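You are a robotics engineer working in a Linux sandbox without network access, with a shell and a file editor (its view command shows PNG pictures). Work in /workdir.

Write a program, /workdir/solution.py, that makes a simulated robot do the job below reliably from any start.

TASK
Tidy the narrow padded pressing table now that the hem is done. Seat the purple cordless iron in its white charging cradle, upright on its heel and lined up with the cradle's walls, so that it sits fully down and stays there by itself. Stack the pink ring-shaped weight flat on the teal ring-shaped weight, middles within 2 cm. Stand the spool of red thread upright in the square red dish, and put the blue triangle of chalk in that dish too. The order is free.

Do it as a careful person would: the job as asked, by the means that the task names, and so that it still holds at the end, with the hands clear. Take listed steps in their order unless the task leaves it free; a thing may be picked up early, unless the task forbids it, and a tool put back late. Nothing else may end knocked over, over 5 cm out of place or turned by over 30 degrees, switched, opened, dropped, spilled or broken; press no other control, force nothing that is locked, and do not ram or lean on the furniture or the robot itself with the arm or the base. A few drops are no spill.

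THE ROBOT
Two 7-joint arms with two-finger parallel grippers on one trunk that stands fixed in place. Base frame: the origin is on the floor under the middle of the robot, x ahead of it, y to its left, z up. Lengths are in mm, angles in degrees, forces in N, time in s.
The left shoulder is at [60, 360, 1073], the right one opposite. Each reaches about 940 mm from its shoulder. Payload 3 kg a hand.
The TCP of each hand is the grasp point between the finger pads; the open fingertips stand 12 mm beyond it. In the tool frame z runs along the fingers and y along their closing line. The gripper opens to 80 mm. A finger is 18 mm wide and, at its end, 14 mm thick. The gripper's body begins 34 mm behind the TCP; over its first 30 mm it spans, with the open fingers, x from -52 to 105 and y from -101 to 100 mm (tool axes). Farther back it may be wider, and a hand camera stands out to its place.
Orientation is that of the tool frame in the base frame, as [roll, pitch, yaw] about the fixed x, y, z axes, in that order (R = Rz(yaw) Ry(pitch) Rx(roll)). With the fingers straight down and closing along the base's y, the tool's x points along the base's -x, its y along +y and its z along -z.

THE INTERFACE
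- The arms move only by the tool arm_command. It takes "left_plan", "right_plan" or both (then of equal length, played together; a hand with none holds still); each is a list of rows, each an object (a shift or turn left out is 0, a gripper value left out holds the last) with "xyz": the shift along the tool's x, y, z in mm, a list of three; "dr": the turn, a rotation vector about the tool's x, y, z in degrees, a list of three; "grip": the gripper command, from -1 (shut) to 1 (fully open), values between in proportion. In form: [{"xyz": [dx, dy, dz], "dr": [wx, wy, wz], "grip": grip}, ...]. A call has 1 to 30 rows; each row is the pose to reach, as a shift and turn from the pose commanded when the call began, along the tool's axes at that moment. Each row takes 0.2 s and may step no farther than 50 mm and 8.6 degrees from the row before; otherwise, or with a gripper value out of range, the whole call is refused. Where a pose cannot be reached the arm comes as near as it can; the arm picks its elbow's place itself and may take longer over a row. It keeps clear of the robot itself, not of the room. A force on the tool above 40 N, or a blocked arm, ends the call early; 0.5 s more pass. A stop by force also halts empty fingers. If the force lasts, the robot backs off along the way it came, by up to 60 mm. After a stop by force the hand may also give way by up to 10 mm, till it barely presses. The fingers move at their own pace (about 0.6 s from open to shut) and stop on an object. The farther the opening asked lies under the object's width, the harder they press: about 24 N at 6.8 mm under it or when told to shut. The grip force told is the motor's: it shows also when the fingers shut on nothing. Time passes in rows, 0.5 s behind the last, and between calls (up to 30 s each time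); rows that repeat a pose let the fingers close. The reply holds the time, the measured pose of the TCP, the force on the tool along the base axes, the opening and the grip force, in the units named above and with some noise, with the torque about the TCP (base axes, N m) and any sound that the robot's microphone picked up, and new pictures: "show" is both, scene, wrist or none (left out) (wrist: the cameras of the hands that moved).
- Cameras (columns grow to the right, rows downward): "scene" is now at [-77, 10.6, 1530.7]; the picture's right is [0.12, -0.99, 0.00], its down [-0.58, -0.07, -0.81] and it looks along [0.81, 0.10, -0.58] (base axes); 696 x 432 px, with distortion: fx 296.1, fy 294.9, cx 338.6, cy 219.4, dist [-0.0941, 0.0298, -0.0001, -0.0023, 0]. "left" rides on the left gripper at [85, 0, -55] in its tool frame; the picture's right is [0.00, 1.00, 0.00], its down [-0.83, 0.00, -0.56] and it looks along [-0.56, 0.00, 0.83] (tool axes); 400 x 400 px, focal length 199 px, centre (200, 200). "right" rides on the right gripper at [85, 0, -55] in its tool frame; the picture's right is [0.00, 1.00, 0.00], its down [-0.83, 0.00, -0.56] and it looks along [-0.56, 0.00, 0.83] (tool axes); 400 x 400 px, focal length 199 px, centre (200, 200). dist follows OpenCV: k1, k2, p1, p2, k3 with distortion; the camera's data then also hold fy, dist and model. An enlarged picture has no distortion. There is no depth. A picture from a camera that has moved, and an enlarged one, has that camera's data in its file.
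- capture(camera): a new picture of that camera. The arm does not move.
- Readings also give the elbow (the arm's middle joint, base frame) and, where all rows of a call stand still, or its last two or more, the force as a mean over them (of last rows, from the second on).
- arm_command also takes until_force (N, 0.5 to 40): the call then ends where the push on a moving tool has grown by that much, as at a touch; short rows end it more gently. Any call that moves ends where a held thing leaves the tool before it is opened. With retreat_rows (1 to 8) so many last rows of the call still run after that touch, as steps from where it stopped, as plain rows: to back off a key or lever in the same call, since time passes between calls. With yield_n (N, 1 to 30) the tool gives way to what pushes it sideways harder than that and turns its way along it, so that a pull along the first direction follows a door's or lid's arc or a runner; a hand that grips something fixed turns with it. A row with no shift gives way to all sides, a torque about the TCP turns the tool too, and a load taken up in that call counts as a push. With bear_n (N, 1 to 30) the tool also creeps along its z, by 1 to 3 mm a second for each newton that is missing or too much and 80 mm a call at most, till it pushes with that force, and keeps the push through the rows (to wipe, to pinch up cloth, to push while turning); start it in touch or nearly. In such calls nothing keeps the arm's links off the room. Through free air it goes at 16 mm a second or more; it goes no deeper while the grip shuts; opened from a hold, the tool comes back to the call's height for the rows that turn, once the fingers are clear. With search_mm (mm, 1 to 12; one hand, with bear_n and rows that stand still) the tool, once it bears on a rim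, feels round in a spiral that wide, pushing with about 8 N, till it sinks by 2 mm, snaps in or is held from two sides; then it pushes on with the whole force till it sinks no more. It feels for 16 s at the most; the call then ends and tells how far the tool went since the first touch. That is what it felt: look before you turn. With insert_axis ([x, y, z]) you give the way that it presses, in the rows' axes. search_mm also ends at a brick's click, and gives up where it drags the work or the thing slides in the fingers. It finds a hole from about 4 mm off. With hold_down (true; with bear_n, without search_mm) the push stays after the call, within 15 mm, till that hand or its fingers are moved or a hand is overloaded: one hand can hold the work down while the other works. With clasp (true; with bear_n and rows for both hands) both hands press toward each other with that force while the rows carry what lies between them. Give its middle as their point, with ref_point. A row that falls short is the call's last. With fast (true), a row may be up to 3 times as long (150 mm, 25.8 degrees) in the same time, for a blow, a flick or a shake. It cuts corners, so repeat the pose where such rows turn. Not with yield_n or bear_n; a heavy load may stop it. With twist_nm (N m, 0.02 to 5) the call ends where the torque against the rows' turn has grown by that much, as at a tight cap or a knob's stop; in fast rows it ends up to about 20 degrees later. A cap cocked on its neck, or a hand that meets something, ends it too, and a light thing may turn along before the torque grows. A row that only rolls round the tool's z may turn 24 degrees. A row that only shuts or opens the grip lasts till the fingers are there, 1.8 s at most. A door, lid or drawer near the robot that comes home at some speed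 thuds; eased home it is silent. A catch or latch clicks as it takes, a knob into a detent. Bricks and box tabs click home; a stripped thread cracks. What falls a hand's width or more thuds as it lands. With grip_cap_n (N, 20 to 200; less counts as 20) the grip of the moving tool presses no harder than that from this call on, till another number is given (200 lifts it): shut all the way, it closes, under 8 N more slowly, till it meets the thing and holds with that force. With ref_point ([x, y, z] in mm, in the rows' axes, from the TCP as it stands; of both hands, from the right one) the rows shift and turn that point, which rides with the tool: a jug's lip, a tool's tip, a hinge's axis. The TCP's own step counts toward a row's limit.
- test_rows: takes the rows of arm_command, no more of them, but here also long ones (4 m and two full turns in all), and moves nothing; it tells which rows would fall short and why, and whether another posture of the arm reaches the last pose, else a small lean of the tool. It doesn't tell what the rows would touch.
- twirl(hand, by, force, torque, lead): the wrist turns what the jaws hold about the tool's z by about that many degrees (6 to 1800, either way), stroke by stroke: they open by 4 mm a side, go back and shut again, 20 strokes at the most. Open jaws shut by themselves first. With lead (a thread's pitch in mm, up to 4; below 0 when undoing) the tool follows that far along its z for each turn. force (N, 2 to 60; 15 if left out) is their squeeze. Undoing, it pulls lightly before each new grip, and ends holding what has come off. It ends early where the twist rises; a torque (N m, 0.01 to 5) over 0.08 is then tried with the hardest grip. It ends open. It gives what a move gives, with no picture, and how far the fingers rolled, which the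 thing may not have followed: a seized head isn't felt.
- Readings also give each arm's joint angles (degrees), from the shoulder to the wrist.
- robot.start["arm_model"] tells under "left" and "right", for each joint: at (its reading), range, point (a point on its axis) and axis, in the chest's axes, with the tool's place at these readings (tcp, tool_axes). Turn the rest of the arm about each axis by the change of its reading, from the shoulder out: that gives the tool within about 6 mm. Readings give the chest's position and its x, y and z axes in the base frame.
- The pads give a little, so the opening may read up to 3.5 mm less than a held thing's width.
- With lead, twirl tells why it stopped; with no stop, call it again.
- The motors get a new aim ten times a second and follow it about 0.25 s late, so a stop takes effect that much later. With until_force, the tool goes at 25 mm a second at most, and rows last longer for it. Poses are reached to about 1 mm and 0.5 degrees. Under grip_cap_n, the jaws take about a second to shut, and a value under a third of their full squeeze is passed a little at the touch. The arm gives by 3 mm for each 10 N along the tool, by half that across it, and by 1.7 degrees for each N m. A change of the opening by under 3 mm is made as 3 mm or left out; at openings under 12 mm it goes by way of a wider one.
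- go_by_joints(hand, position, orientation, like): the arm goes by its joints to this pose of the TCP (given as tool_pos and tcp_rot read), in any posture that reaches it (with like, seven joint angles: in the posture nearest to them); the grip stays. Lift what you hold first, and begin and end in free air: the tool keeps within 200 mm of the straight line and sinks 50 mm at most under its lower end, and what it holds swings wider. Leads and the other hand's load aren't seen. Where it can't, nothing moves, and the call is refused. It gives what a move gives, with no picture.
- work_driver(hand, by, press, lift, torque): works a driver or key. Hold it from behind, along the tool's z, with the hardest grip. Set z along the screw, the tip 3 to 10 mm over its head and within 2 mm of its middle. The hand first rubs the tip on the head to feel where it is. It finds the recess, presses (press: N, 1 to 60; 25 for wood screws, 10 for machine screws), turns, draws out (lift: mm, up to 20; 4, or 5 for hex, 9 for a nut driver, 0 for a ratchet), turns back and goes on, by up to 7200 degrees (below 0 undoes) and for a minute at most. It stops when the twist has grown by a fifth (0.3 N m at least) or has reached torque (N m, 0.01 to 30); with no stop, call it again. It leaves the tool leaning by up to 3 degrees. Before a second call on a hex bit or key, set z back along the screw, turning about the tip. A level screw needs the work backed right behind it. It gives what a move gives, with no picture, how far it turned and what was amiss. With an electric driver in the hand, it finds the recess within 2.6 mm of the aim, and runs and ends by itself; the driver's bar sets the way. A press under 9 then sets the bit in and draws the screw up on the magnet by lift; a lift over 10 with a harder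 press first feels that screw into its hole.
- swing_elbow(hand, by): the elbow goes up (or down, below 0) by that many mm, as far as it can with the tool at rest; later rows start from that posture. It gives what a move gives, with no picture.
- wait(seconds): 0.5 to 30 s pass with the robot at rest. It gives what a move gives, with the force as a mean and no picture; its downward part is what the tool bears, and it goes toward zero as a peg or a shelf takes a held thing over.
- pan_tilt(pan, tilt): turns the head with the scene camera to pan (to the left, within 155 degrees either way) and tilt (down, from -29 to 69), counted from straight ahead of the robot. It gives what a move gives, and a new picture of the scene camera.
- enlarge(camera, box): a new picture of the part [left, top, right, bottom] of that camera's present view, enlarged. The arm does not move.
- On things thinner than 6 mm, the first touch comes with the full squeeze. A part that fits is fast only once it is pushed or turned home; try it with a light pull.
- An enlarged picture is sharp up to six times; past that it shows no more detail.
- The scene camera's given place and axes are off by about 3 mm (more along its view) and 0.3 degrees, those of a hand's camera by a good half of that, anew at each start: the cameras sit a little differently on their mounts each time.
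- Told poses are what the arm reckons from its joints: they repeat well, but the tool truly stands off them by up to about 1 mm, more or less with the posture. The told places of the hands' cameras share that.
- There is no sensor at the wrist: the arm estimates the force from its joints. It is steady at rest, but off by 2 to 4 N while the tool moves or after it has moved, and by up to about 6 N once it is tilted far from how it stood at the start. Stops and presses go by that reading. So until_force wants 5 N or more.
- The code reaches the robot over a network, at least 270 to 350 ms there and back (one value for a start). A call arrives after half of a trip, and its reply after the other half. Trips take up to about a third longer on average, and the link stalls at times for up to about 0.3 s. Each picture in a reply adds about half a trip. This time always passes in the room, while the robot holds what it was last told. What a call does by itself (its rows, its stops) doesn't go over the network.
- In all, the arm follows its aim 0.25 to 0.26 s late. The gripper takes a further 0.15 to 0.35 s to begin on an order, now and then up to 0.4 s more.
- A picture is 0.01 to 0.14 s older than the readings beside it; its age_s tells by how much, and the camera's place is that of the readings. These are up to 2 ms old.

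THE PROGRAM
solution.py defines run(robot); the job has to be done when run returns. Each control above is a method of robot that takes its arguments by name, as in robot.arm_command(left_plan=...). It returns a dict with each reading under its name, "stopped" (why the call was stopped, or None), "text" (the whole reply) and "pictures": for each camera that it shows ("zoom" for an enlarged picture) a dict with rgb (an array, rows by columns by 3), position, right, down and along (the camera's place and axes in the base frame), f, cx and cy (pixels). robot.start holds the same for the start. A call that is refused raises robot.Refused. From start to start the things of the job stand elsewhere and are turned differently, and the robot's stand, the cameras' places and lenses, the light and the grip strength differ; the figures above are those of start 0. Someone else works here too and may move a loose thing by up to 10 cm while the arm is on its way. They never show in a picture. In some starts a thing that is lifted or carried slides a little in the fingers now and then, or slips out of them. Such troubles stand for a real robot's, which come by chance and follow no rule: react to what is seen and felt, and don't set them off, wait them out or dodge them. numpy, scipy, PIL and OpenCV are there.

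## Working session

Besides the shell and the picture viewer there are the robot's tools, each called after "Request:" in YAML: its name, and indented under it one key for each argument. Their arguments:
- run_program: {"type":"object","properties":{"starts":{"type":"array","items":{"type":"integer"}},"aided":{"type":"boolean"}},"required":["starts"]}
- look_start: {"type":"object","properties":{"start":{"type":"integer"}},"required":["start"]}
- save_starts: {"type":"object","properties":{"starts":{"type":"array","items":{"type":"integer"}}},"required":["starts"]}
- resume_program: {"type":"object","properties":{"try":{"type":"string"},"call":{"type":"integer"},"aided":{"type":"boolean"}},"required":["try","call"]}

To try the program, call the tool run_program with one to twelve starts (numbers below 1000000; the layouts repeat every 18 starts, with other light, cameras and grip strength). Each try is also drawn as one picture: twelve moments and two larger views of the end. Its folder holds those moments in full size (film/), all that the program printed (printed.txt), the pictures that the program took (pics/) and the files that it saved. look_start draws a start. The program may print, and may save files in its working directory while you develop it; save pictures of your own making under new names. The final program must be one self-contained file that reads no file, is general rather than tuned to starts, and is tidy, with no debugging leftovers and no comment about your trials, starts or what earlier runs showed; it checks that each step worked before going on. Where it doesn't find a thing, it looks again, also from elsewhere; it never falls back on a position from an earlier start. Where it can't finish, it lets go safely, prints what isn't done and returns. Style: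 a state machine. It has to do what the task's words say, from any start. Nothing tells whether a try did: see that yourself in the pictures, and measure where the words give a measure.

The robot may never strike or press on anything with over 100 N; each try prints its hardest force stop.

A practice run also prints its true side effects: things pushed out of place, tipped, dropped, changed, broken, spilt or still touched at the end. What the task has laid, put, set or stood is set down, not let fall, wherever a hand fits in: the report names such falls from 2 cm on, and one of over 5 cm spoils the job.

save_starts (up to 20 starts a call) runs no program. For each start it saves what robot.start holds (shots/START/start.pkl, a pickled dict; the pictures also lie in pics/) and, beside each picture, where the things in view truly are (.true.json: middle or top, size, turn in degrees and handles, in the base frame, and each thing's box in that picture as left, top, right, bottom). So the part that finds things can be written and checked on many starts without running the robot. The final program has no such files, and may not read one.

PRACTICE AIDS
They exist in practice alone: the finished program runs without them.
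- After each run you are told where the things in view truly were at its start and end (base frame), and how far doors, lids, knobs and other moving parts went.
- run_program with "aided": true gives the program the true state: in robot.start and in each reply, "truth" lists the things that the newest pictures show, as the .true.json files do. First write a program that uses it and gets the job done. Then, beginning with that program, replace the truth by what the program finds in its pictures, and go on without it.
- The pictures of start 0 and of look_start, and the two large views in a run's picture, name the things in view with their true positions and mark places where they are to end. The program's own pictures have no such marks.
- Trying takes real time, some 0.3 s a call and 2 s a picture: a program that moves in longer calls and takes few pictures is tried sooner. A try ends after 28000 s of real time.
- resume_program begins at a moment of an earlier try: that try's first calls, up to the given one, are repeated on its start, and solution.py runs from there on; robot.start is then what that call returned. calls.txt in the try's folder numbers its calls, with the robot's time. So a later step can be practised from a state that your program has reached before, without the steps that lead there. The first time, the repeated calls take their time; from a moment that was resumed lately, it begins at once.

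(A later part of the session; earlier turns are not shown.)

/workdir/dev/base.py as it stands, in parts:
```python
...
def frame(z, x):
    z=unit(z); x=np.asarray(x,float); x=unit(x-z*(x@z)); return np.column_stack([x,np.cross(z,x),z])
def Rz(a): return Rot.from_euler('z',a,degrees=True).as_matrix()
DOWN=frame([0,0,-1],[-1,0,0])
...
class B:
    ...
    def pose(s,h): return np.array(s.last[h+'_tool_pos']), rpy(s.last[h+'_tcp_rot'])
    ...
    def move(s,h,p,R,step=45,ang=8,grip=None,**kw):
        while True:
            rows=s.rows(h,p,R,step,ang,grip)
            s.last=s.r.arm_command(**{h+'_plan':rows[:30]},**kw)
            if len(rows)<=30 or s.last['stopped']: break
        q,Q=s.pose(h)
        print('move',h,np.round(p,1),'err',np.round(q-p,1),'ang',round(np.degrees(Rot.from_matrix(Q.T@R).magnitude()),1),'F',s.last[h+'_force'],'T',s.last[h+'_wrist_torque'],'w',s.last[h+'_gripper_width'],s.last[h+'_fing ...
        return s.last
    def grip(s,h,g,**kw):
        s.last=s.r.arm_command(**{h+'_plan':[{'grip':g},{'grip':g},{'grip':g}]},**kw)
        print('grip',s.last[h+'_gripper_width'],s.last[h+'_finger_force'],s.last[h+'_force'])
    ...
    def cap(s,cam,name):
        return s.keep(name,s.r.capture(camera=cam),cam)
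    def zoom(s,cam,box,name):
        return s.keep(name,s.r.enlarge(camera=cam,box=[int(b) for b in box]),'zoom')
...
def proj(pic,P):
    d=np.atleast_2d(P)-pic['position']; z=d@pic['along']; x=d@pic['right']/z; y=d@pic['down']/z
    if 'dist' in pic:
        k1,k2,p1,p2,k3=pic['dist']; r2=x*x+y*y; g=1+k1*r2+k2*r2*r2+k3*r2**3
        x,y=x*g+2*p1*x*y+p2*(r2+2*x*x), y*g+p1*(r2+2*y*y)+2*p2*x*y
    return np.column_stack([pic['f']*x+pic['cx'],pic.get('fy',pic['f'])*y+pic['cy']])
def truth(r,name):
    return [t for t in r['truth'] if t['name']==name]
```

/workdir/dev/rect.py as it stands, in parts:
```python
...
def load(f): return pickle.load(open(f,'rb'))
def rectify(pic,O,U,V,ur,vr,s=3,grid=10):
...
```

View /tmp/a.png

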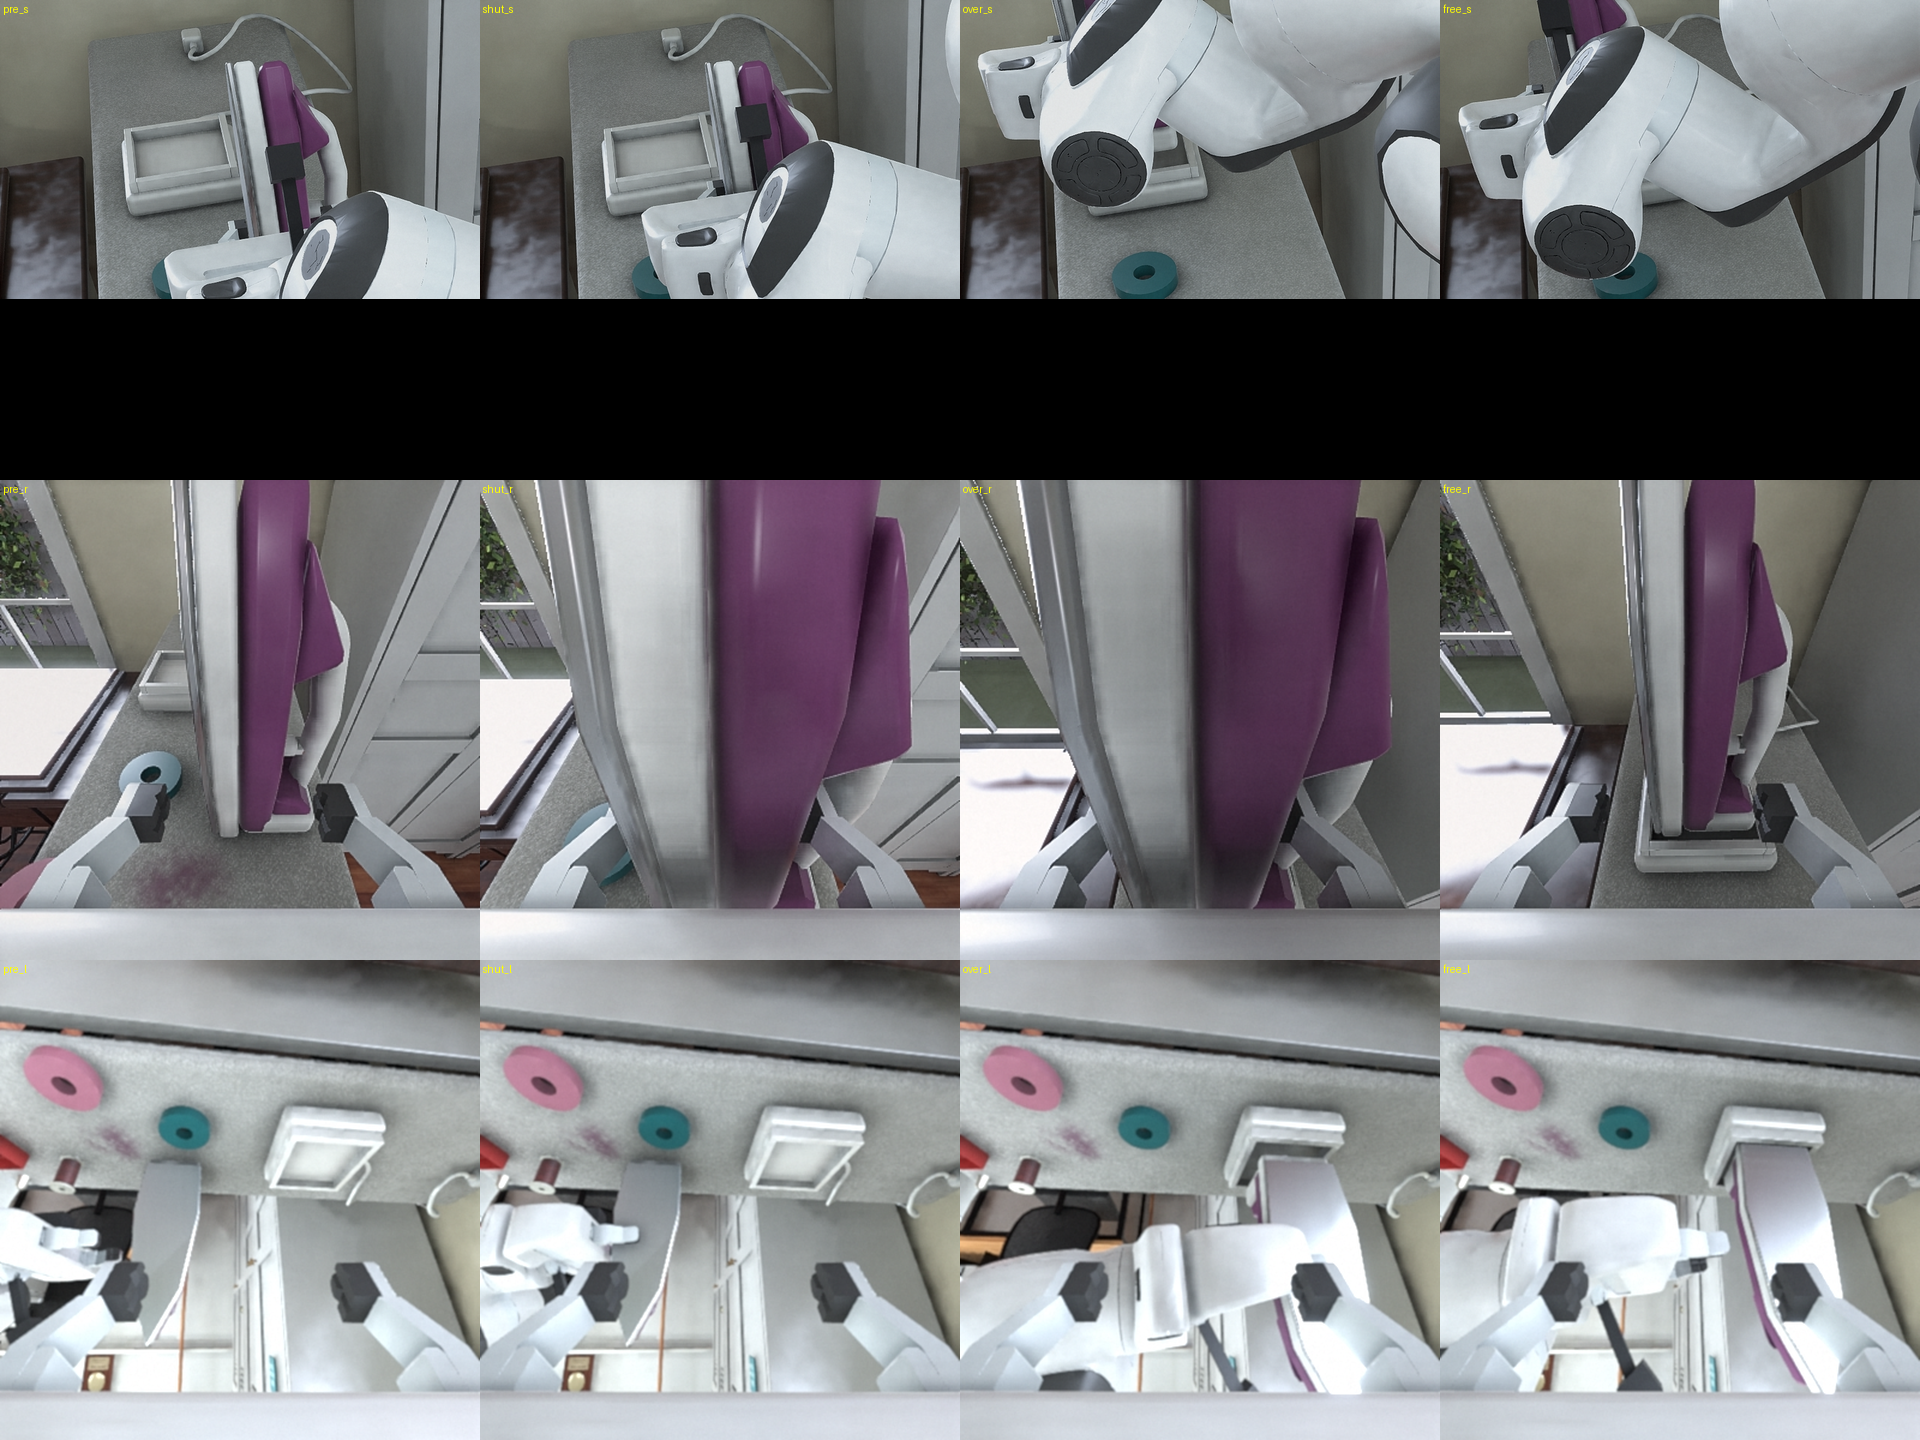

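```bash
cd /workdir && cat > dev/e5.py <<'EOF'
def hand(yaw,pitch,up=True):
    z=Rz(yaw)@np.array([np.cos(np.radians(pitch)),0,-np.sin(np.radians(pitch))]); return frame(z,[0,0,1 if up else -1])
def run(robot):
    b=B(robot)
    T=robot.start['truth']
    def zoomon(cam,P,rad,name):
        p=b.cap(cam,name); u,v=proj(p,P)[0]; r=rad*p['f']/((P-p['position'])@p['along'])
        r=max(r,34); u=np.clip(u,r,400-r); v=np.clip(v,r,400-r)
        b.zoom(cam,[u-r,v-r,u+r,v+r],name+'_z')
    t=truth(robot.start,'cordless iron')[0]
    I=np.array(t['centre'])-[0,0,125]; RI=Rz(t['yaw']); ex,ey,ez=RI.T
    b.move('left',[450,400,1250],DOWN)
    for n in ('red sorting dish','tailors chalk','thread spool','thimble','pattern weight'):
        P=np.array(truth(robot.start,n)[0]['centre'])
        b.move('right',[P[0]+20,P[1],1030],DOWN); zoomon('right',P,75 if 'dish' in n else 40,n.split()[-1])
    b.move('right',[430,-300,1100],DOWN)
    # the hand from the side
    b.move('right',[430,-150,1100],Rz(-90)@DOWN); p=robot.start['pictures']['scene']; u,v=proj(p,[430,-150,1180])[0]; b.zoom('scene',[u-130,v-80,u+130,v+80],'hand')
    b.move('right',[430,-250,1150],Rz(-90)@DOWN)
    # the iron from the handle side, its near side, and the sole
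    R=hand(t['yaw']+180,25)
    b.last=robot.go_by_joints(hand='right',position=list(I+200*ex+130*ez),orientation=list(Rot.from_matrix(R).as_euler('xyz',degrees=True)),like=[12,23,-3,106,76,68,57])
    zoomon('right',I+125*ez,140,'i_handle')
    R=hand(t['yaw']+180,0)
    b.move('right',I+200*ex+30*ez,R); zoomon('right',I+125*ez,140,'i_handle2'); zoomon('right',I+30*ez,60,'i_handle3')
    b.move('right',I+250*ex+250*ez-100*ey,hand(t['yaw']+160,20))
    R=hand(t['yaw']+90,8)
    b.last=robot.go_by_joints(hand='right',position=list(I-200*ey+250*ez),orientation=list(Rot.from_matrix(R).as_euler('xyz',degrees=True)),like=[30,10,0,130,-135,56,-22])
    b.move('right',I-170*ey+135*ez-22*ex,R,grip=1); zoomon('right',I+125*ez,140,'i_near'); zoomon('right',I+20*ez-30*ey,65,'i_near2'); zoomon('right',I+170*ez,75,'i_near3')
    b.move('right',I-110*ey+135*ez-22*ex,R,grip=1); zoomon('right',I+125*ez,140,'i_near4')
    b.move('right',I-200*ey+250*ez,R)
    b.move('right',[400,-300,1250],hand(-15,8))
    R=hand(t['yaw'],10)
    b.last=robot.go_by_joints(hand='left',position=list(I-230*ex+130*ez),orientation=list(Rot.from_matrix(R).as_euler('xyz',degrees=True)),like=[12,23,-3,106,76,68,57])
    zoomon('left',I+125*ez-49*ex,140,'i_sole'); zoomon('left',I+30*ez-49*ex,60,'i_sole2')
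EOF
cat dev/base.py dev/e5.py > solution.py
python3 - <<'EOF'
from PIL import Image
import cv2,numpy as np
for s in range(18):
    print(s,[round(float(cv2.Laplacian(cv2.imread(f'/workdir/shots/{s}/pics/000_{c}.png',0),cv2.CV_64F).std()),1) for c in ('scene','left','right')])
W=Image.new('RGB',(9*230,4*230))
for s in range(18):
    for k,c in enumerate(('left','right')):
        W.paste(Image.open(f'/workdir/shots/{s}/pics/000_{c}.png').resize((230,230)),((s%9)*230,((s//9)*2+k)*230))
W.save('/tmp/b.png')
EOF
```

```text
0 [22.6, 36.0, 35.9]
1 [22.6, 19.4, 9.4]
2 [24.7, 22.4, 18.6]
3 [18.3, 9.7, 23.9]
4 [14.5, 15.4, 13.9]
5 [17.0, 34.2, 23.1]
6 [19.0, 8.6, 18.8]
7 [15.0, 32.1, 9.0]
8 [12.6, 18.5, 11.6]
9 [22.0, 17.3, 19.3]
10 [31.8, 24.1, 9.6]
11 [27.5, 14.9, 11.0]
12 [16.3, 36.7, 13.0]
13 [25.8, 7.7, 25.8]
14 [30.5, 19.8, 19.0]
15 [29.6, 25.1, 39.1]
16 [31.0, 31.0, 18.4]
17 [26.4, 9.7, 27.2]
```

View /tmp/b.png

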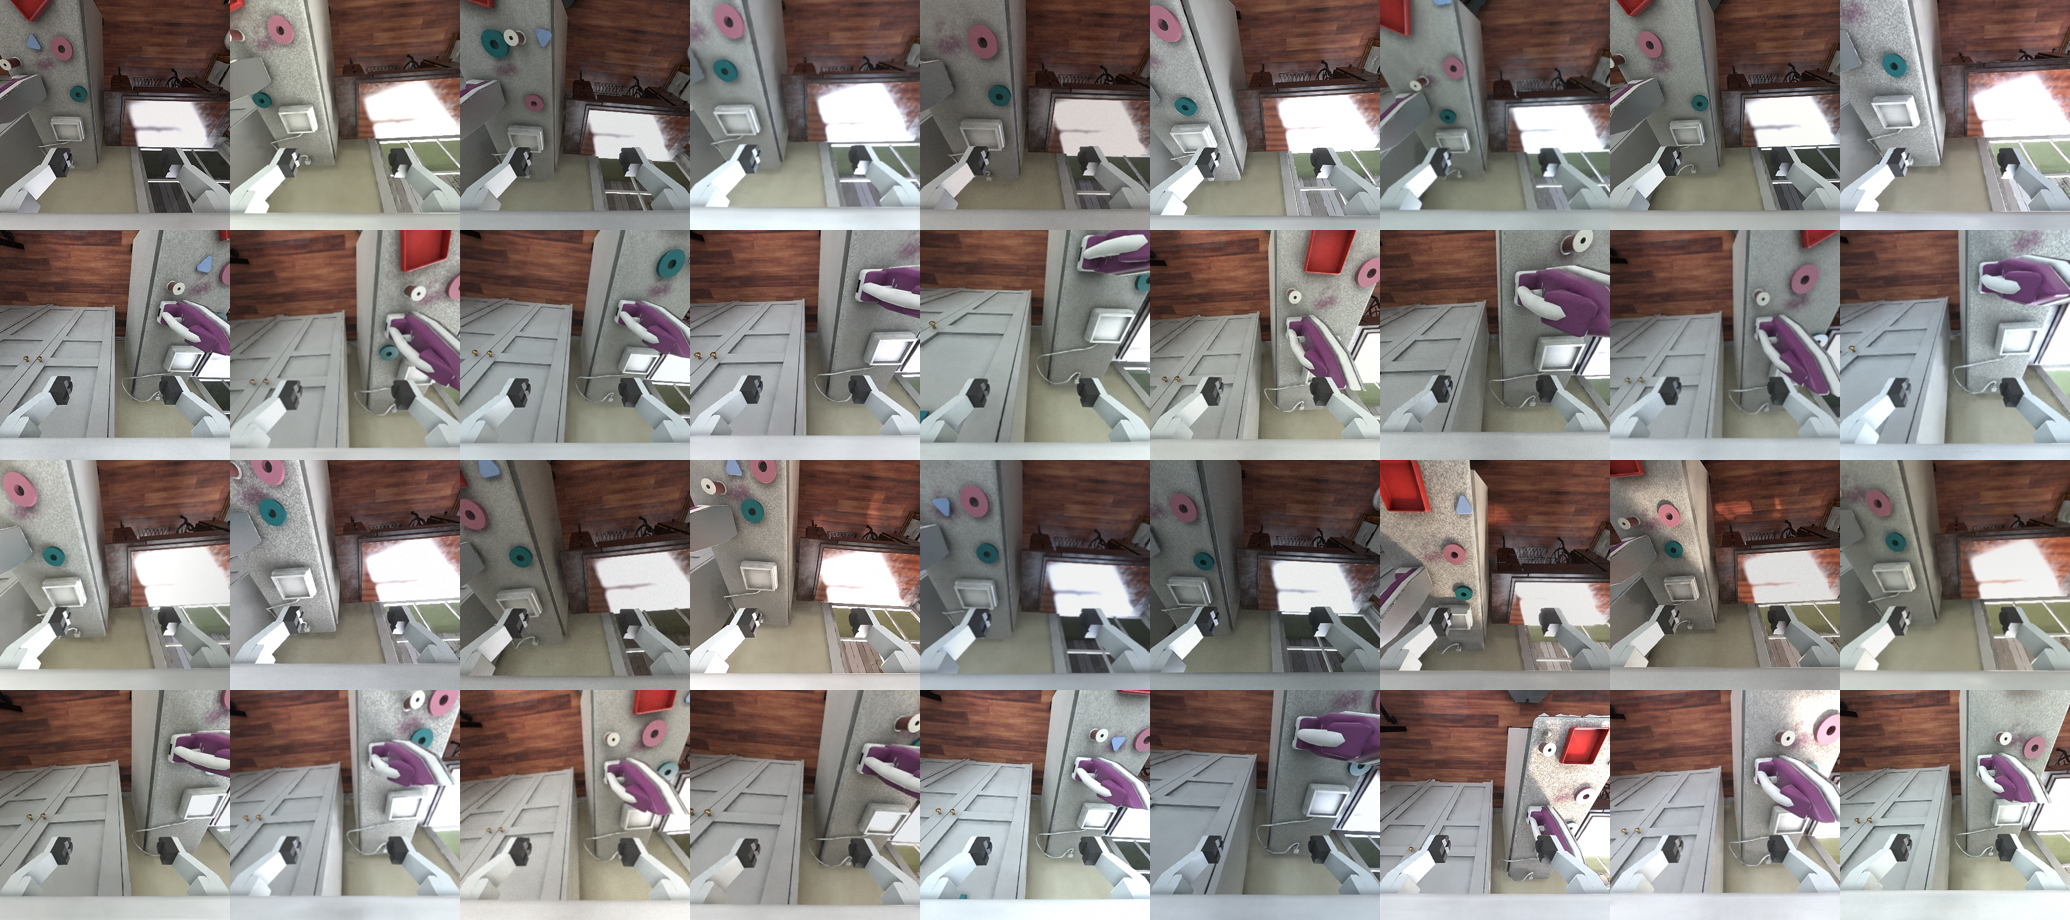

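Request:
run_program:
  starts: [9]
  aided: true

```text
start 9: the program crashed; ended at 13 s after 10 calls; force stops 0; side effects: none; picture: runs/007_start9/film.png
truly, at the start (base frame, mm): cordless iron middle [605.0, -37.0, 1022.0], turned -86.0 degrees; iron charging base top [797.0, 81.0, 927.0], turned -86.0 degrees; pattern weight middle [484.0, 48.0, 904.0], turned 58.0 degrees; pattern weight middle [653.0, 75.0, 904.0], turned -101.0 degrees; thread spool middle [420.0, -88.0, 923.0], turned 169.0 degrees; red sorting dish middle [361.0, 7.0, 909.0], turned -86.0 degrees; tailors chalk middle [392.0, 138.0, 901.0], turned 97.0 degrees; cordless iron heat dial middle [606.0, -52.0, 982.0], turned to 0.0 degrees (shut 0.0, open 180.0); iron charging base middle [797.0, 81.0, 919.0], turned -86.0 degrees
truly, at the end (base frame, mm): cordless iron middle [605.0, -37.0, 1022.0], turned -86.0 degrees; iron charging base top [797.0, 81.0, 927.0], turned -86.0 degrees; pattern weight middle [484.0, 48.0, 904.0], turned 58.0 degrees; pattern weight middle [653.0, 75.0, 904.0], turned -101.0 degrees; thread spool middle [420.0, -88.0, 923.0], turned 169.0 degrees; red sorting dish middle [361.0, 7.0, 909.0], turned -86.0 degrees; tailors chalk middle [392.0, 138.0, 901.0], turned 97.0 degrees; thimble middle [339.0, -95.0, 909.0], turned -86.0 degrees; cordless iron heat dial middle [606.0, -52.0, 982.0], turned to 0.0 degrees (shut 0.0, open 180.0); iron charging base middle [797.0, 81.0, 919.0], turned -86.0 degrees; drop-leaf table middle [729.0, 41.0, 463.0], turned -86.0 degrees
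truly, parts that move: cordless iron heat dial turns from 0 (shut) to 180 (open) degrees: 0 at the start, 0 to 0 on the way, 0 at the end
move left [ 450  400 1250] err [-0.5  0.5 -0.5] ang 0.2 F [1.6, -0.2, 1.0] T [0.18, 0.07, 0.02] w 80.0 0.1 q [0.0, -29.7, -4.5, 121.7, -2.0, 87.8, -3.9] None
move right [ 381.    7. 1030.] err [1.  0.1 0. ] ang 0.1 F [0.2, 0.7, 0.2] T [-0.03, 0.04, 0.12] w 80.0 0.1 q [23.6, -8.0, 24.7, 133.3, 4.1, 54.2, 45.6] None
move right [ 412.  138. 1030.] err [-0.1  0.4  0.5] ang 0.2 F [-1.5, -0.3, 0.4] T [0.12, -0.08, -0.05] w 80.0 0.0 q [28.5, 14.2, 28.3, 108.2, -7.9, 59.4, 60.1] None
move right [ 440.  -88. 1030.] err [-0.7  0.6 -0.2] ang 0.2 F [1.5, -1.5, -0.4] T [0.14, 0.1, -0.03] w 80.0 0.1 q [16.8, -11.6, 18.5, 137.5, 4.7, 53.4, 32.1] None
Traceback (most recent call last):
  File "solution.py", line 67, in run
    P=np.array(truth(robot.start,n)[0]['centre'])
               ~~~~~~~~~~~~~~~~~~~~^^^
IndexError: list index out of range
```

```bash
cd /workdir && sed -i "s/b.move('right',\[P\[0\]+20,P\[1\],1030\],DOWN)/b.move('right',[min(P[0]+20,540),P[1],1040],DOWN)/" dev/e5.py && cat dev/base.py dev/e5.py > solution.py
```

```text
(no output)
```

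Request:
run_program:
  starts: [0]
  aided: true

```text
start 0: the program ran to its end; ended at 57 s after 47 calls; force stops 0; side effects: none; picture: runs/008_start0/film.png
truly, at the start (base frame, mm): cordless iron middle [677.0, -66.0, 1022.0], turned -91.0 degrees; iron charging base top [879.0, 32.0, 927.0], turned -91.0 degrees; pattern weight middle [561.0, 80.0, 904.0], turned -91.0 degrees; pattern weight middle [712.0, 105.0, 904.0], turned 83.0 degrees; thread spool middle [599.0, -84.0, 923.0], turned 6.0 degrees; red sorting dish middle [434.0, 25.0, 909.0], turned 125.0 degrees; tailors chalk middle [547.0, -8.0, 901.0], turned -161.0 degrees; cordless iron heat dial middle [677.0, -81.0, 982.0], turned to 0.0 degrees (shut 0.0, open 180.0); thimble middle [406.0, -96.0, 909.0], turned -91.0 degrees
truly, at the end (base frame, mm): cordless iron middle [677.0, -66.0, 1022.0], turned -91.0 degrees; iron charging base top [879.0, 32.0, 927.0], turned -91.0 degrees; pattern weight middle [561.0, 80.0, 904.0], turned -91.0 degrees; pattern weight middle [712.0, 105.0, 904.0], turned 83.0 degrees; thread spool middle [599.0, -84.0, 923.0], turned 6.0 degrees; red sorting dish middle [434.0, 25.0, 909.0], turned 125.0 degrees; tailors chalk middle [547.0, -8.0, 901.0], turned -161.0 degrees; cordless iron heat dial middle [677.0, -81.0, 982.0], turned to 0.0 degrees (shut 0.0, open 180.0); iron charging base middle [879.0, 32.0, 919.0], turned -91.0 degrees; drop-leaf table middle [809.0, -1.0, 463.0], turned -91.0 degrees; thimble middle [406.0, -96.0, 909.0], turned -91.0 degrees
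truly, parts that move: cordless iron heat dial turns from 0 (shut) to 180 (open) degrees: 0 at the start, 0 to 0 on the way, 0 at the end; left locker left door turns from 0 (shut) to 100 (open) degrees: 0 at the start, 0 to 0 on the way, 0 at the end; left leaf's pull-out prop slides from 0 (shut) to 160 (open) mm: 0 at the start, 0 to 0 on the way, 0 at the end; right leaf's pull-out prop slides from 0 (shut) to 160 (open) mm: 0 at the start, 0 to 0 on the way, 0 at the end; right table leaf turns from 0 (shut) to 90 (open) degrees: -0 at the start, -0 to -0 on the way, -0 at the end
move left [ 450  400 1250] err [-0.3  0.3  0.4] ang 0.3 F [0.2, -0.5, 0.1] T [0.1, 0.01, 0.07] w 80.0 0.0 q [-0.1, -29.6, -4.3, 121.5, -2.0, 87.7, -3.8] None
move right [ 454.   25. 1040.] err [ 0.  -0.1 -0.5] ang 0.2 F [0.8, -1.4, 0.5] T [0.19, 0.21, 0.07] w 80.0 0.1 q [22.7, 2.6, 21.9, 120.3, -1.3, 57.3, 45.4] None
move right [ 540.   -8. 1040.] err [0.6 0.3 0.4] ang 0.2 F [0.2, -1.1, 2.0] T [0.22, 0.14, 0.13] w 80.0 0.0 q [19.0, 10.3, 18.2, 110.5, -3.5, 59.9, 38.7] None
move right [ 540.  -84. 1040.] err [ 0.3  0.  -0.3] ang 0.2 F [0.7, 1.7, 0.1] T [-0.16, 0.24, 0.23] w 80.0 0.0 q [14.6, 2.9, 15.4, 119.9, -0.6, 57.2, 30.4] None
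move right [ 426.  -96. 1040.] err [-0.4 -0.6 -0.2] ang 0.5 F [1.1, -1.8, -0.1] T [0.1, 0.21, 0.05] w 80.0 0.2 q [17.6, -15.2, 17.6, 139.4, 5.2, 55.2, 31.5] None
move right [ 540.   80. 1040.] err [ 0.4 -0.5  1.3] ang 0.2 F [1.3, -0.2, -0.1] T [0.05, 0.42, 0.21] w 80.0 0.0 q [23.2, 20.6, 22.0, 96.9, -8.3, 64.1, 47.6] None
move right [ 430 -300 1100] err [-0.4 -0.3 -1.4] ang 0.5 F [2.9, 1.6, 1.3] T [-0.05, 0.34, 0.14] w 80.0 0.0 q [6.1, -32.3, 2.5, 145.9, 2.0, 66.2, 7.4] None
move right [ 430 -150 1100] err [ 0.9  0.4 -0.3] ang 0.4 F [1.4, -0.7, -0.3] T [0.02, 0.09, 0.25] w 80.0 0.3 q [-5.8, -26.5, 31.9, 137.2, 14.5, 66.6, 107.4] None
move right [ 430 -250 1150] err [-0.3  0.3 -0.9] ang 0.4 F [1.4, 0.6, 1.0] T [-0.05, 0.1, 0.15] w 80.0 0.2 q [-8.5, -33.7, 20.8, 137.4, 11.4, 74.8, 95.7] None
move right [ 673.5 -266.   927. ] err [0.2 0.4 1.2] ang 0.3 F [2.0, -1.4, 0.4] T [-0.35, 0.05, 0.24] w 80.0 0.1 q [-9.5, 41.5, -2.2, 101.4, 82.9, 97.3, 36.3] None
move right [ 572.7 -314.2 1147. ] err [ 0.1 -1.4 -2.6] ang 0.3 F [-0.1, -2.4, -0.6] T [-0.02, -0.01, 0.03] w 80.0 0.1 q [-7.8, -10.7, -6.1, 133.9, 75.8, 72.8, 60.2] None
move right [ 507.4  -41.  1032. ] err [ 0.3 -0.4  0. ] ang 0.2 F [3.2, -2.1, 0.5] T [-0.05, 0.04, 0.47] w 80.0 0.1 q [50.1, -1.1, -2.5, 144.0, -120.7, 59.7, -31.5] None
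move right [ 567.4  -42.1 1032. ] err [-0.2 -0.6 -0.7] ang 0.0 F [-0.3, -3.5, 1.5] T [0.05, 0.14, 0.45] w 80.0 0.0 q [46.5, 5.1, -5.1, 135.8, -125.5, 55.0, -30.9] None
move right [ 477.   -62.5 1147. ] err [0.4 1.4 0.4] ang 0.1 F [2.0, 0.0, 0.6] T [0.05, -0.02, 0.19] w 80.0 0.1 q [51.3, -20.9, -3.9, 147.7, -111.6, 53.3, -49.5] None
move right [ 400 -300 1250] err [-0.8  0.2  0.9] ang 0.3 F [2.5, -0.6, 2.8] T [0.19, 0.4, 0.17] w 80.0 0.0 q [38.3, -73.1, -12.7, 168.9, -96.7, 50.3, -89.0] None
```

```bash
cd /workdir && python3 - <<'EOF'
import sys; sys.path.insert(0,'/workdir/dev')
from rect import *
D='/workdir/runs/008_start0/'
def fr(y): R=Rz(y); return R[:,0],R[:,1]
a=[rectify(load(D+'dish_z.pkl')['pic'],[434,25,922],*fr(125),(-60,60),(-60,60),5),
   rectify(load(D+'chalk_z.pkl')['pic'],[547,-8,905],*fr(-161),(-30,30),(-30,30),10),
   rectify(load(D+'spool_z.pkl')['pic'],[599,-84,949],*fr(6),(-30,30),(-30,30),10)]
b=[rectify(load(D+'weight_z.pkl')['pic'],[561,80,911],*fr(0),(-60,60),(-60,60),5),
   rectify(load(D+'thimble_z.pkl')['pic'],[406,-96,909],*fr(0),(-30,30),(-30,30),10),
   rectify(load(D+'hand.pkl')['pic'],[330,-150,1100],[0,-1,0],[0,0,1],(-100,100),(-40,160),3)]
cv2.imwrite('/tmp/a.png',np.vstack([np.hstack(a),np.hstack(b)]))
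I=np.array([677,-66,897.]); R=Rz(-91); ex,ey,ez=R.T
a=[rectify(load(D+'i_sole_z.pkl')['pic'],I-49*ex,ey,ez,(-60,60),(-15,265),3.5),
rectify(load(D+'i_handle2_z.pkl')['pic'],I+4*ex,ey,ez,(-60,60),(-15,265),3.5),
rectify(load(D+'i_handle2_z.pkl')['pic'],I-10*ex,ey,ez,(-60,60),(-15,265),3.5),
rectify(load(D+'i_near_z.pkl')['pic'],I-36*ey,ex,ez,(-60,60),(-15,265),3.5),
rectify(load(D+'i_near_z.pkl')['pic'],I-19*ey,ex,ez,(-60,60),(-15,265),3.5)]
cv2.imwrite('/tmp/b.png',np.hstack(a))
a=[rectify(load(D+'i_sole2_z.pkl')['pic'],I-49*ex,ey,ez,(-60,60),(-15,75),5),
rectify(load(D+'i_handle3_z.pkl')['pic'],I+43*ex,ey,ez,(-60,60),(-15,75),5),
rectify(load(D+'i_near2_z.pkl')['pic'],I-38*ey,ex,ez,(-60,60),(-15,75),5)]
cv2.imwrite('/tmp/c.png',np.hstack(a))
EOF
```

```text
(no output)
```

View /tmp/a.png

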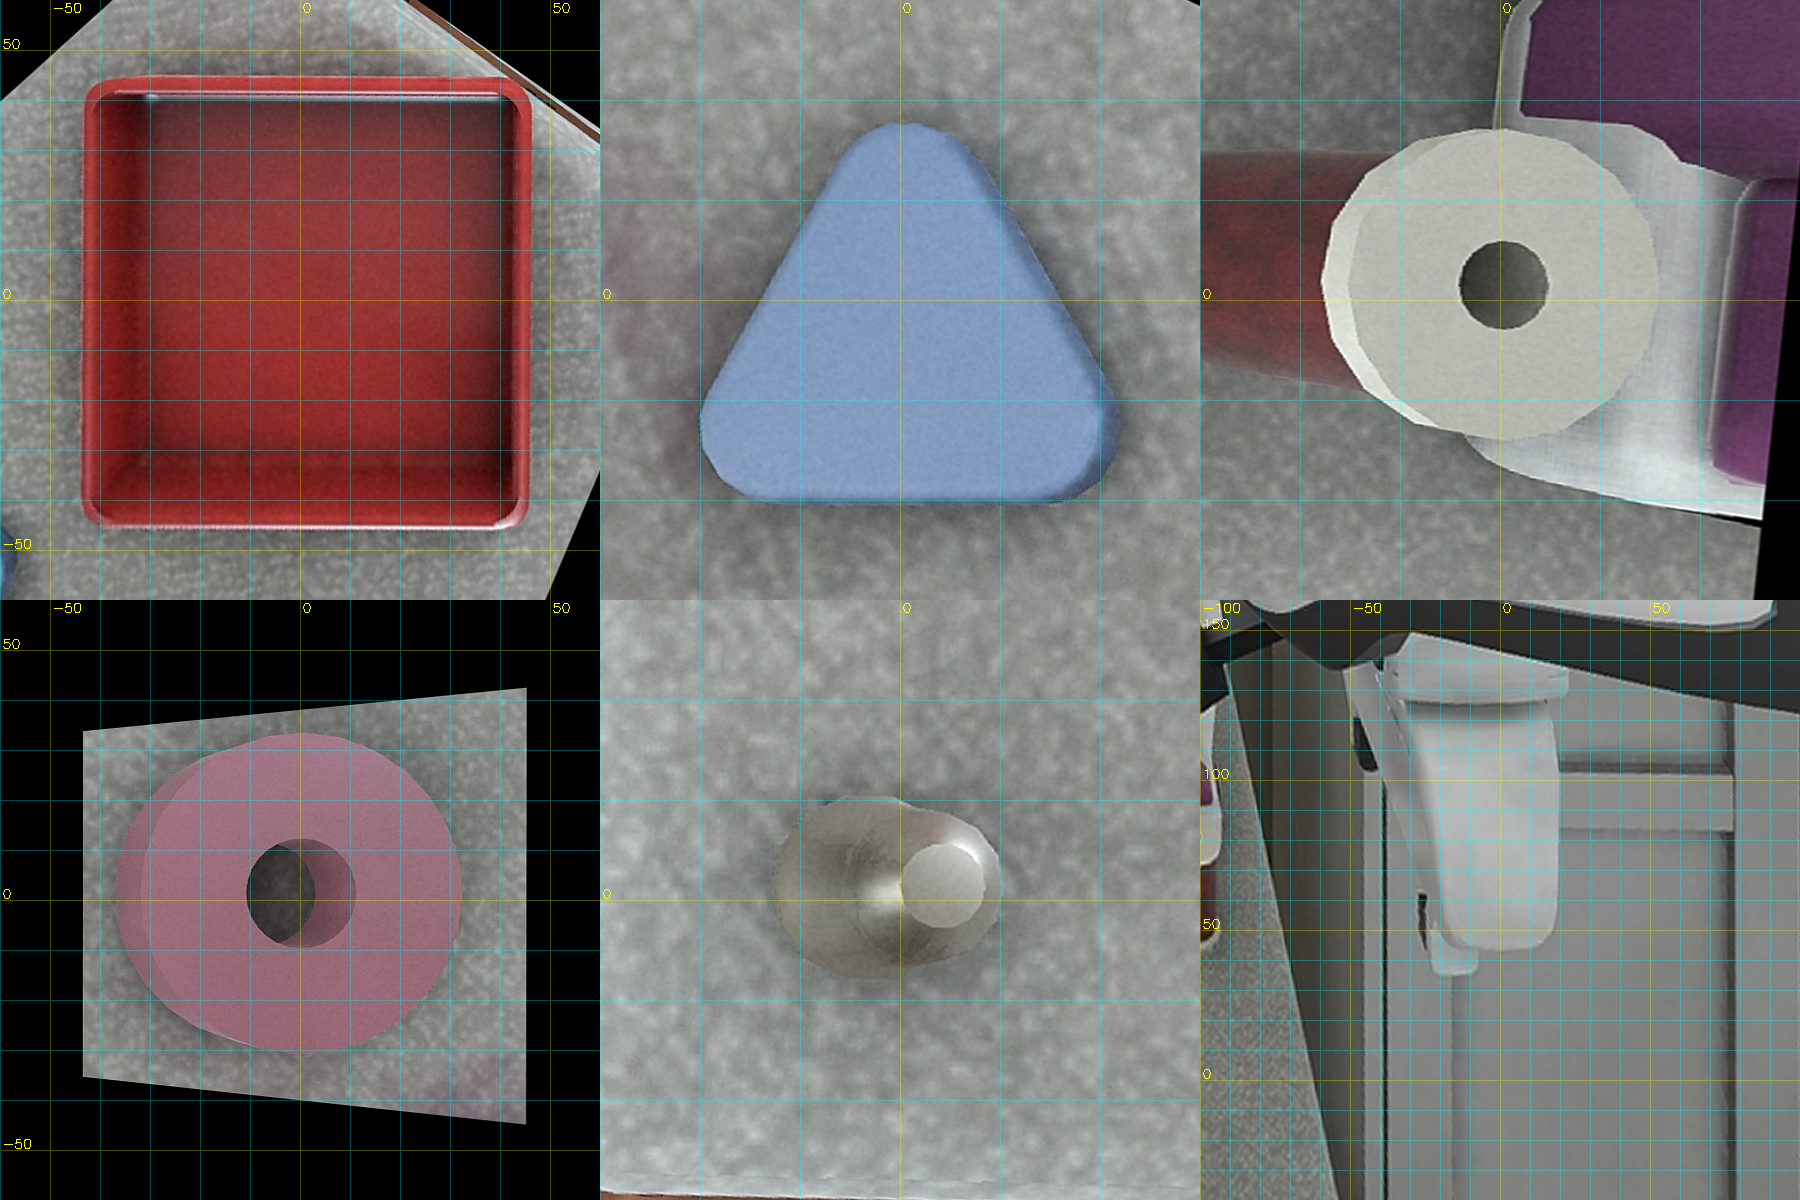

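View /tmp/b.png

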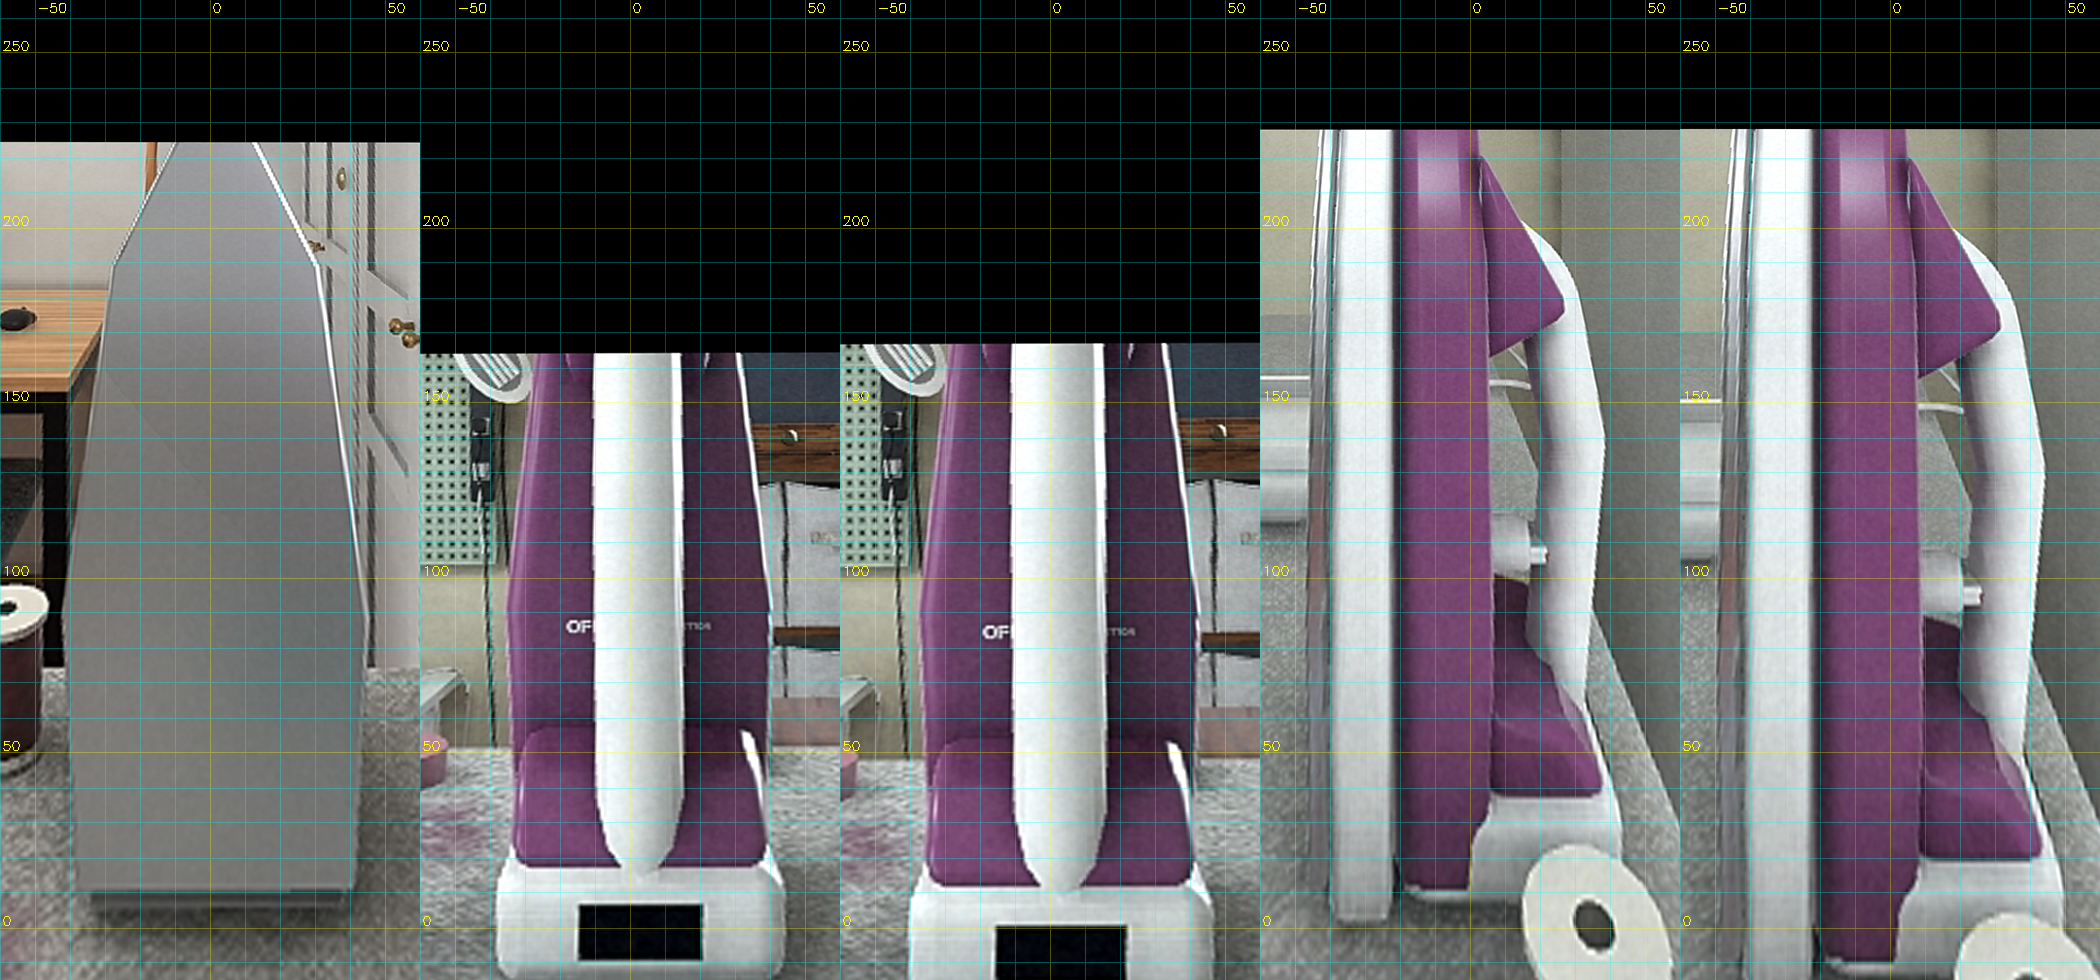

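View /tmp/c.png

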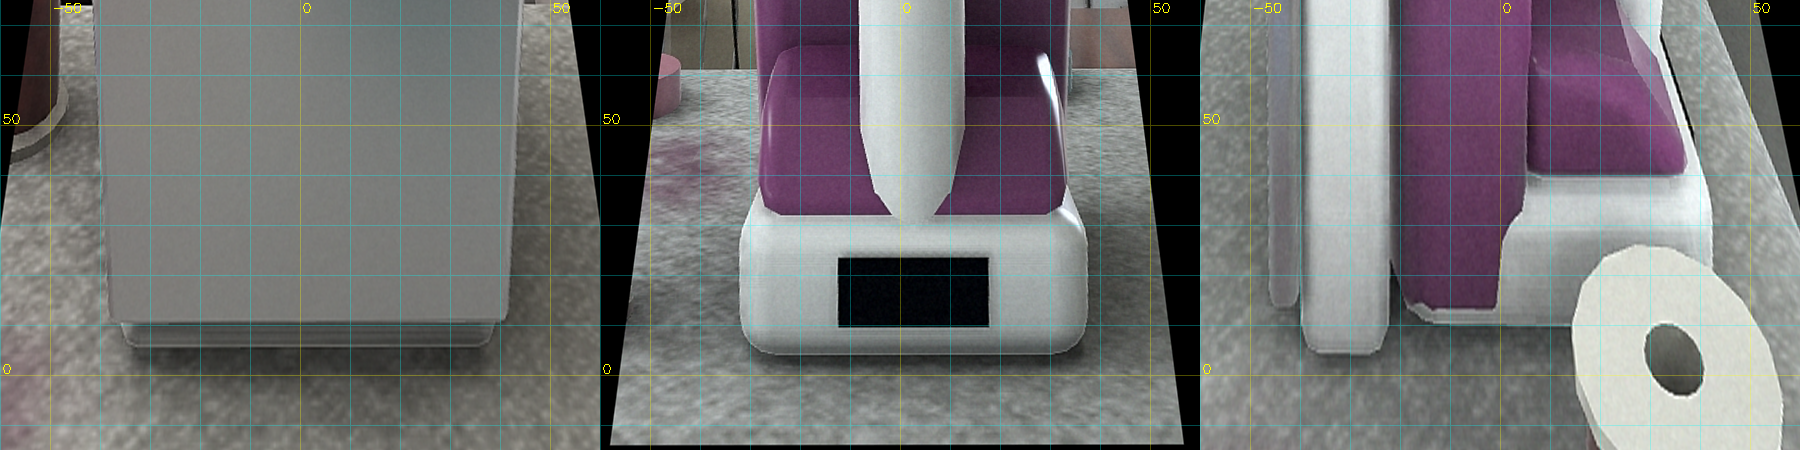

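```bash
cd /workdir && cat > dev/e6.py <<'EOF'
def hand(yaw,pitch,up=True):
    z=Rz(yaw)@np.array([np.cos(np.radians(pitch)),0,-np.sin(np.radians(pitch))]); return frame(z,[0,0,1 if up else -1])
def wrap(a,p=360): return (a+p/2)%p-p/2
def run(robot):
    b=B(robot); W={}
    def upd(r,tag):
        for t in r['truth']:
            n=t['name']
            if 'centre' not in t or n not in('cordless iron','iron charging base','pattern weight','thread spool','red sorting dish','tailors chalk','thimble'): continue
            if n=='pattern weight':
                ks=[k for k in ('w0','w1') if k in W]
                d=[np.linalg.norm(np.array(W[k]['centre'])-t['centre']) for k in ks]
                both=[q for q in r['truth'] if q['name']==n]
                if len(both)==2: n='w%d'%both.index(t)
                elif ks: n=ks[int(np.argmin(d))]
                else: n='w0'
            if n in W and (np.linalg.norm(np.array(W[n]['centre'])-t['centre'])>2.5 or abs(W[n]['tilt']-t['tilt'])>1):
                h=b.h; print('##',tag,n,W[n]['centre'],'->',t['centre'],t['yaw'],t['tilt'],'tcp',b.last[h+'_tool_pos'],'w',b.last[h+'_gripper_width'],'t',b.last['time'])
            W[n]=t
    def go(tag,p,R,**kw):
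        b.move(b.h,p,R,show='both' if kw.pop('both',False) else 'wrist',**kw); upd(b.last,tag)
    b.h='right'
    upd(robot.start,'start')
    b.move('left',[430,380,1250],DOWN); b.move('right',[430,-330,1250],DOWN,show='both'); upd(b.last,'park')
    def c(n): return np.array(W[n]['centre'])
    # iron
    def ipose():
        t=W['cordless iron']; RI=Rz(t['yaw']); return c('cordless iron')-[0,0,125],RI,hand(t['yaw']+90,8)
    g=np.array([-22,-16,128])
    I,RI,R=ipose()
    b.last=robot.go_by_joints(hand='right',position=list(I+RI@g-R[:,2]*150+[0,0,100]),orientation=list(Rot.from_matrix(R).as_euler('xyz',degrees=True)),like=[45,0,0,140,-130,56,-30])
    for d in (150,100,60):
        I,RI,R=ipose(); go('iron pre%d'%d,I+RI@g-R[:,2]*d,R,grip=0.6)
    I,RI,R=ipose(); H=I+RI@g; go('iron at',H,R,step=10,until_force=8); b.grip('right',-1)
    go('iron up',H+[0,0,20],R,step=10); go('iron up2',H+[0,0,58],R,step=10)
    t=W['iron charging base']; RC=Rz(t['yaw']); C=c('iron charging base')+[0,0,8]+RC@[2.5,0,0]; R=hand(t['yaw']+90,8)
    go('iron mid',(C+RC@g+[0,0,28]+H+[0,0,58])/2,R,step=20)
    go('iron over',C+RC@g+[0,0,28],R,step=20)
    go('iron down',C+RC@g-[0,0,4],R,step=3,until_force=8); b.grip('right',0.6); p,_=b.pose('right')
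    go('iron free',p-R[:,2]*90,R,step=15); go('back',[480,-100,1200],R)
    b.last=robot.go_by_joints(hand='right',position=[430,-330,1200],orientation=[180,0,180],like=[6,-30,3,130,0,80,8])
    upd(robot.capture(camera='scene'),'survey')
    def job(n,zg,opening,yawf,target,carry):
        for d in (160,100,50):
            P,yaw=yawf(); R=Rz(yaw)@DOWN
            go(n+' pre%d'%d,[P[0],P[1],897+zg+d],R,grip=opening/40-1)
        P,yaw=yawf(); R=Rz(yaw)@DOWN
        go(n+' at',[P[0],P[1],897+zg],R,step=10,until_force=8); b.grip(b.h,-1)
        go(n+' up',[P[0],P[1],897+zg+20],R,step=10); go(n+' up2',[P[0],P[1],897+zg+carry],R,step=15)
        T,ty=target(yaw); R=Rz(ty)@DOWN
        go(n+' mid',[(T[0]+P[0])/2,(T[1]+P[1])/2,897+zg+carry],Rz((ty+yaw)/2)@DOWN,step=20)
        T,ty=target(yaw); R=Rz(ty)@DOWN
        go(n+' over',[T[0],T[1],897+zg+carry],R,step=20)
        T,ty=target(yaw); R=Rz(ty)@DOWN
        go(n+' over2',[T[0],T[1],897+zg+carry],R,step=20)
        go(n+' down',[T[0],T[1],T[2]+zg-4],R,step=4,until_force=6); b.grip(b.h,min(1,(b.last[b.h+'_gripper_width']+8)/40-1))
        go(n+' free',[T[0],T[1],1030],R,step=25)
    def chalk():
        t=W['tailors chalk']; return c('tailors chalk')+Rz(t['yaw'])@[0,-3.7,0]+Rz(t['yaw']+120*best())@[0,3.7,0],wrap(t['yaw']+120*best(),180)
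    def best():
        return min(range(3),key=lambda k:abs(wrap(W['tailors chalk']['yaw']+120*k,180)))
    side={}
    def chalk_t(yaw):
        t=W['red sorting dish']; y=wrap(t['yaw'],90); side['y']=y
        return np.r_[c('red sorting dish')[:2],900]+Rz(y)@[17,0,0],y
    job('chalk',14,52,chalk,chalk_t,35)
    job('spool',42,60,lambda:(c('thread spool'),0),lambda yaw:(np.r_[c('red sorting dish')[:2],900]+Rz(side['y'])@[-23,0,0],0),35)
    b.move('right',[430,-330,1200],DOWN,show='both'); upd(b.last,'park2'); b.h='left'
    job('ring',15,80,lambda:(c('w0'),0),lambda yaw:(np.r_[c('w1')[:2],911],0),30)
    b.move('left',[430,380,1250],DOWN,show='both'); upd(b.last,'end')
EOF
sed -i "s/        print('move',h,/        if s.last['stopped'] or np.linalg.norm(q-p)>3: print('move',h,/" dev/base.py; cat dev/base.py dev/e6.py > solution.py
```

```text
(no output)
```

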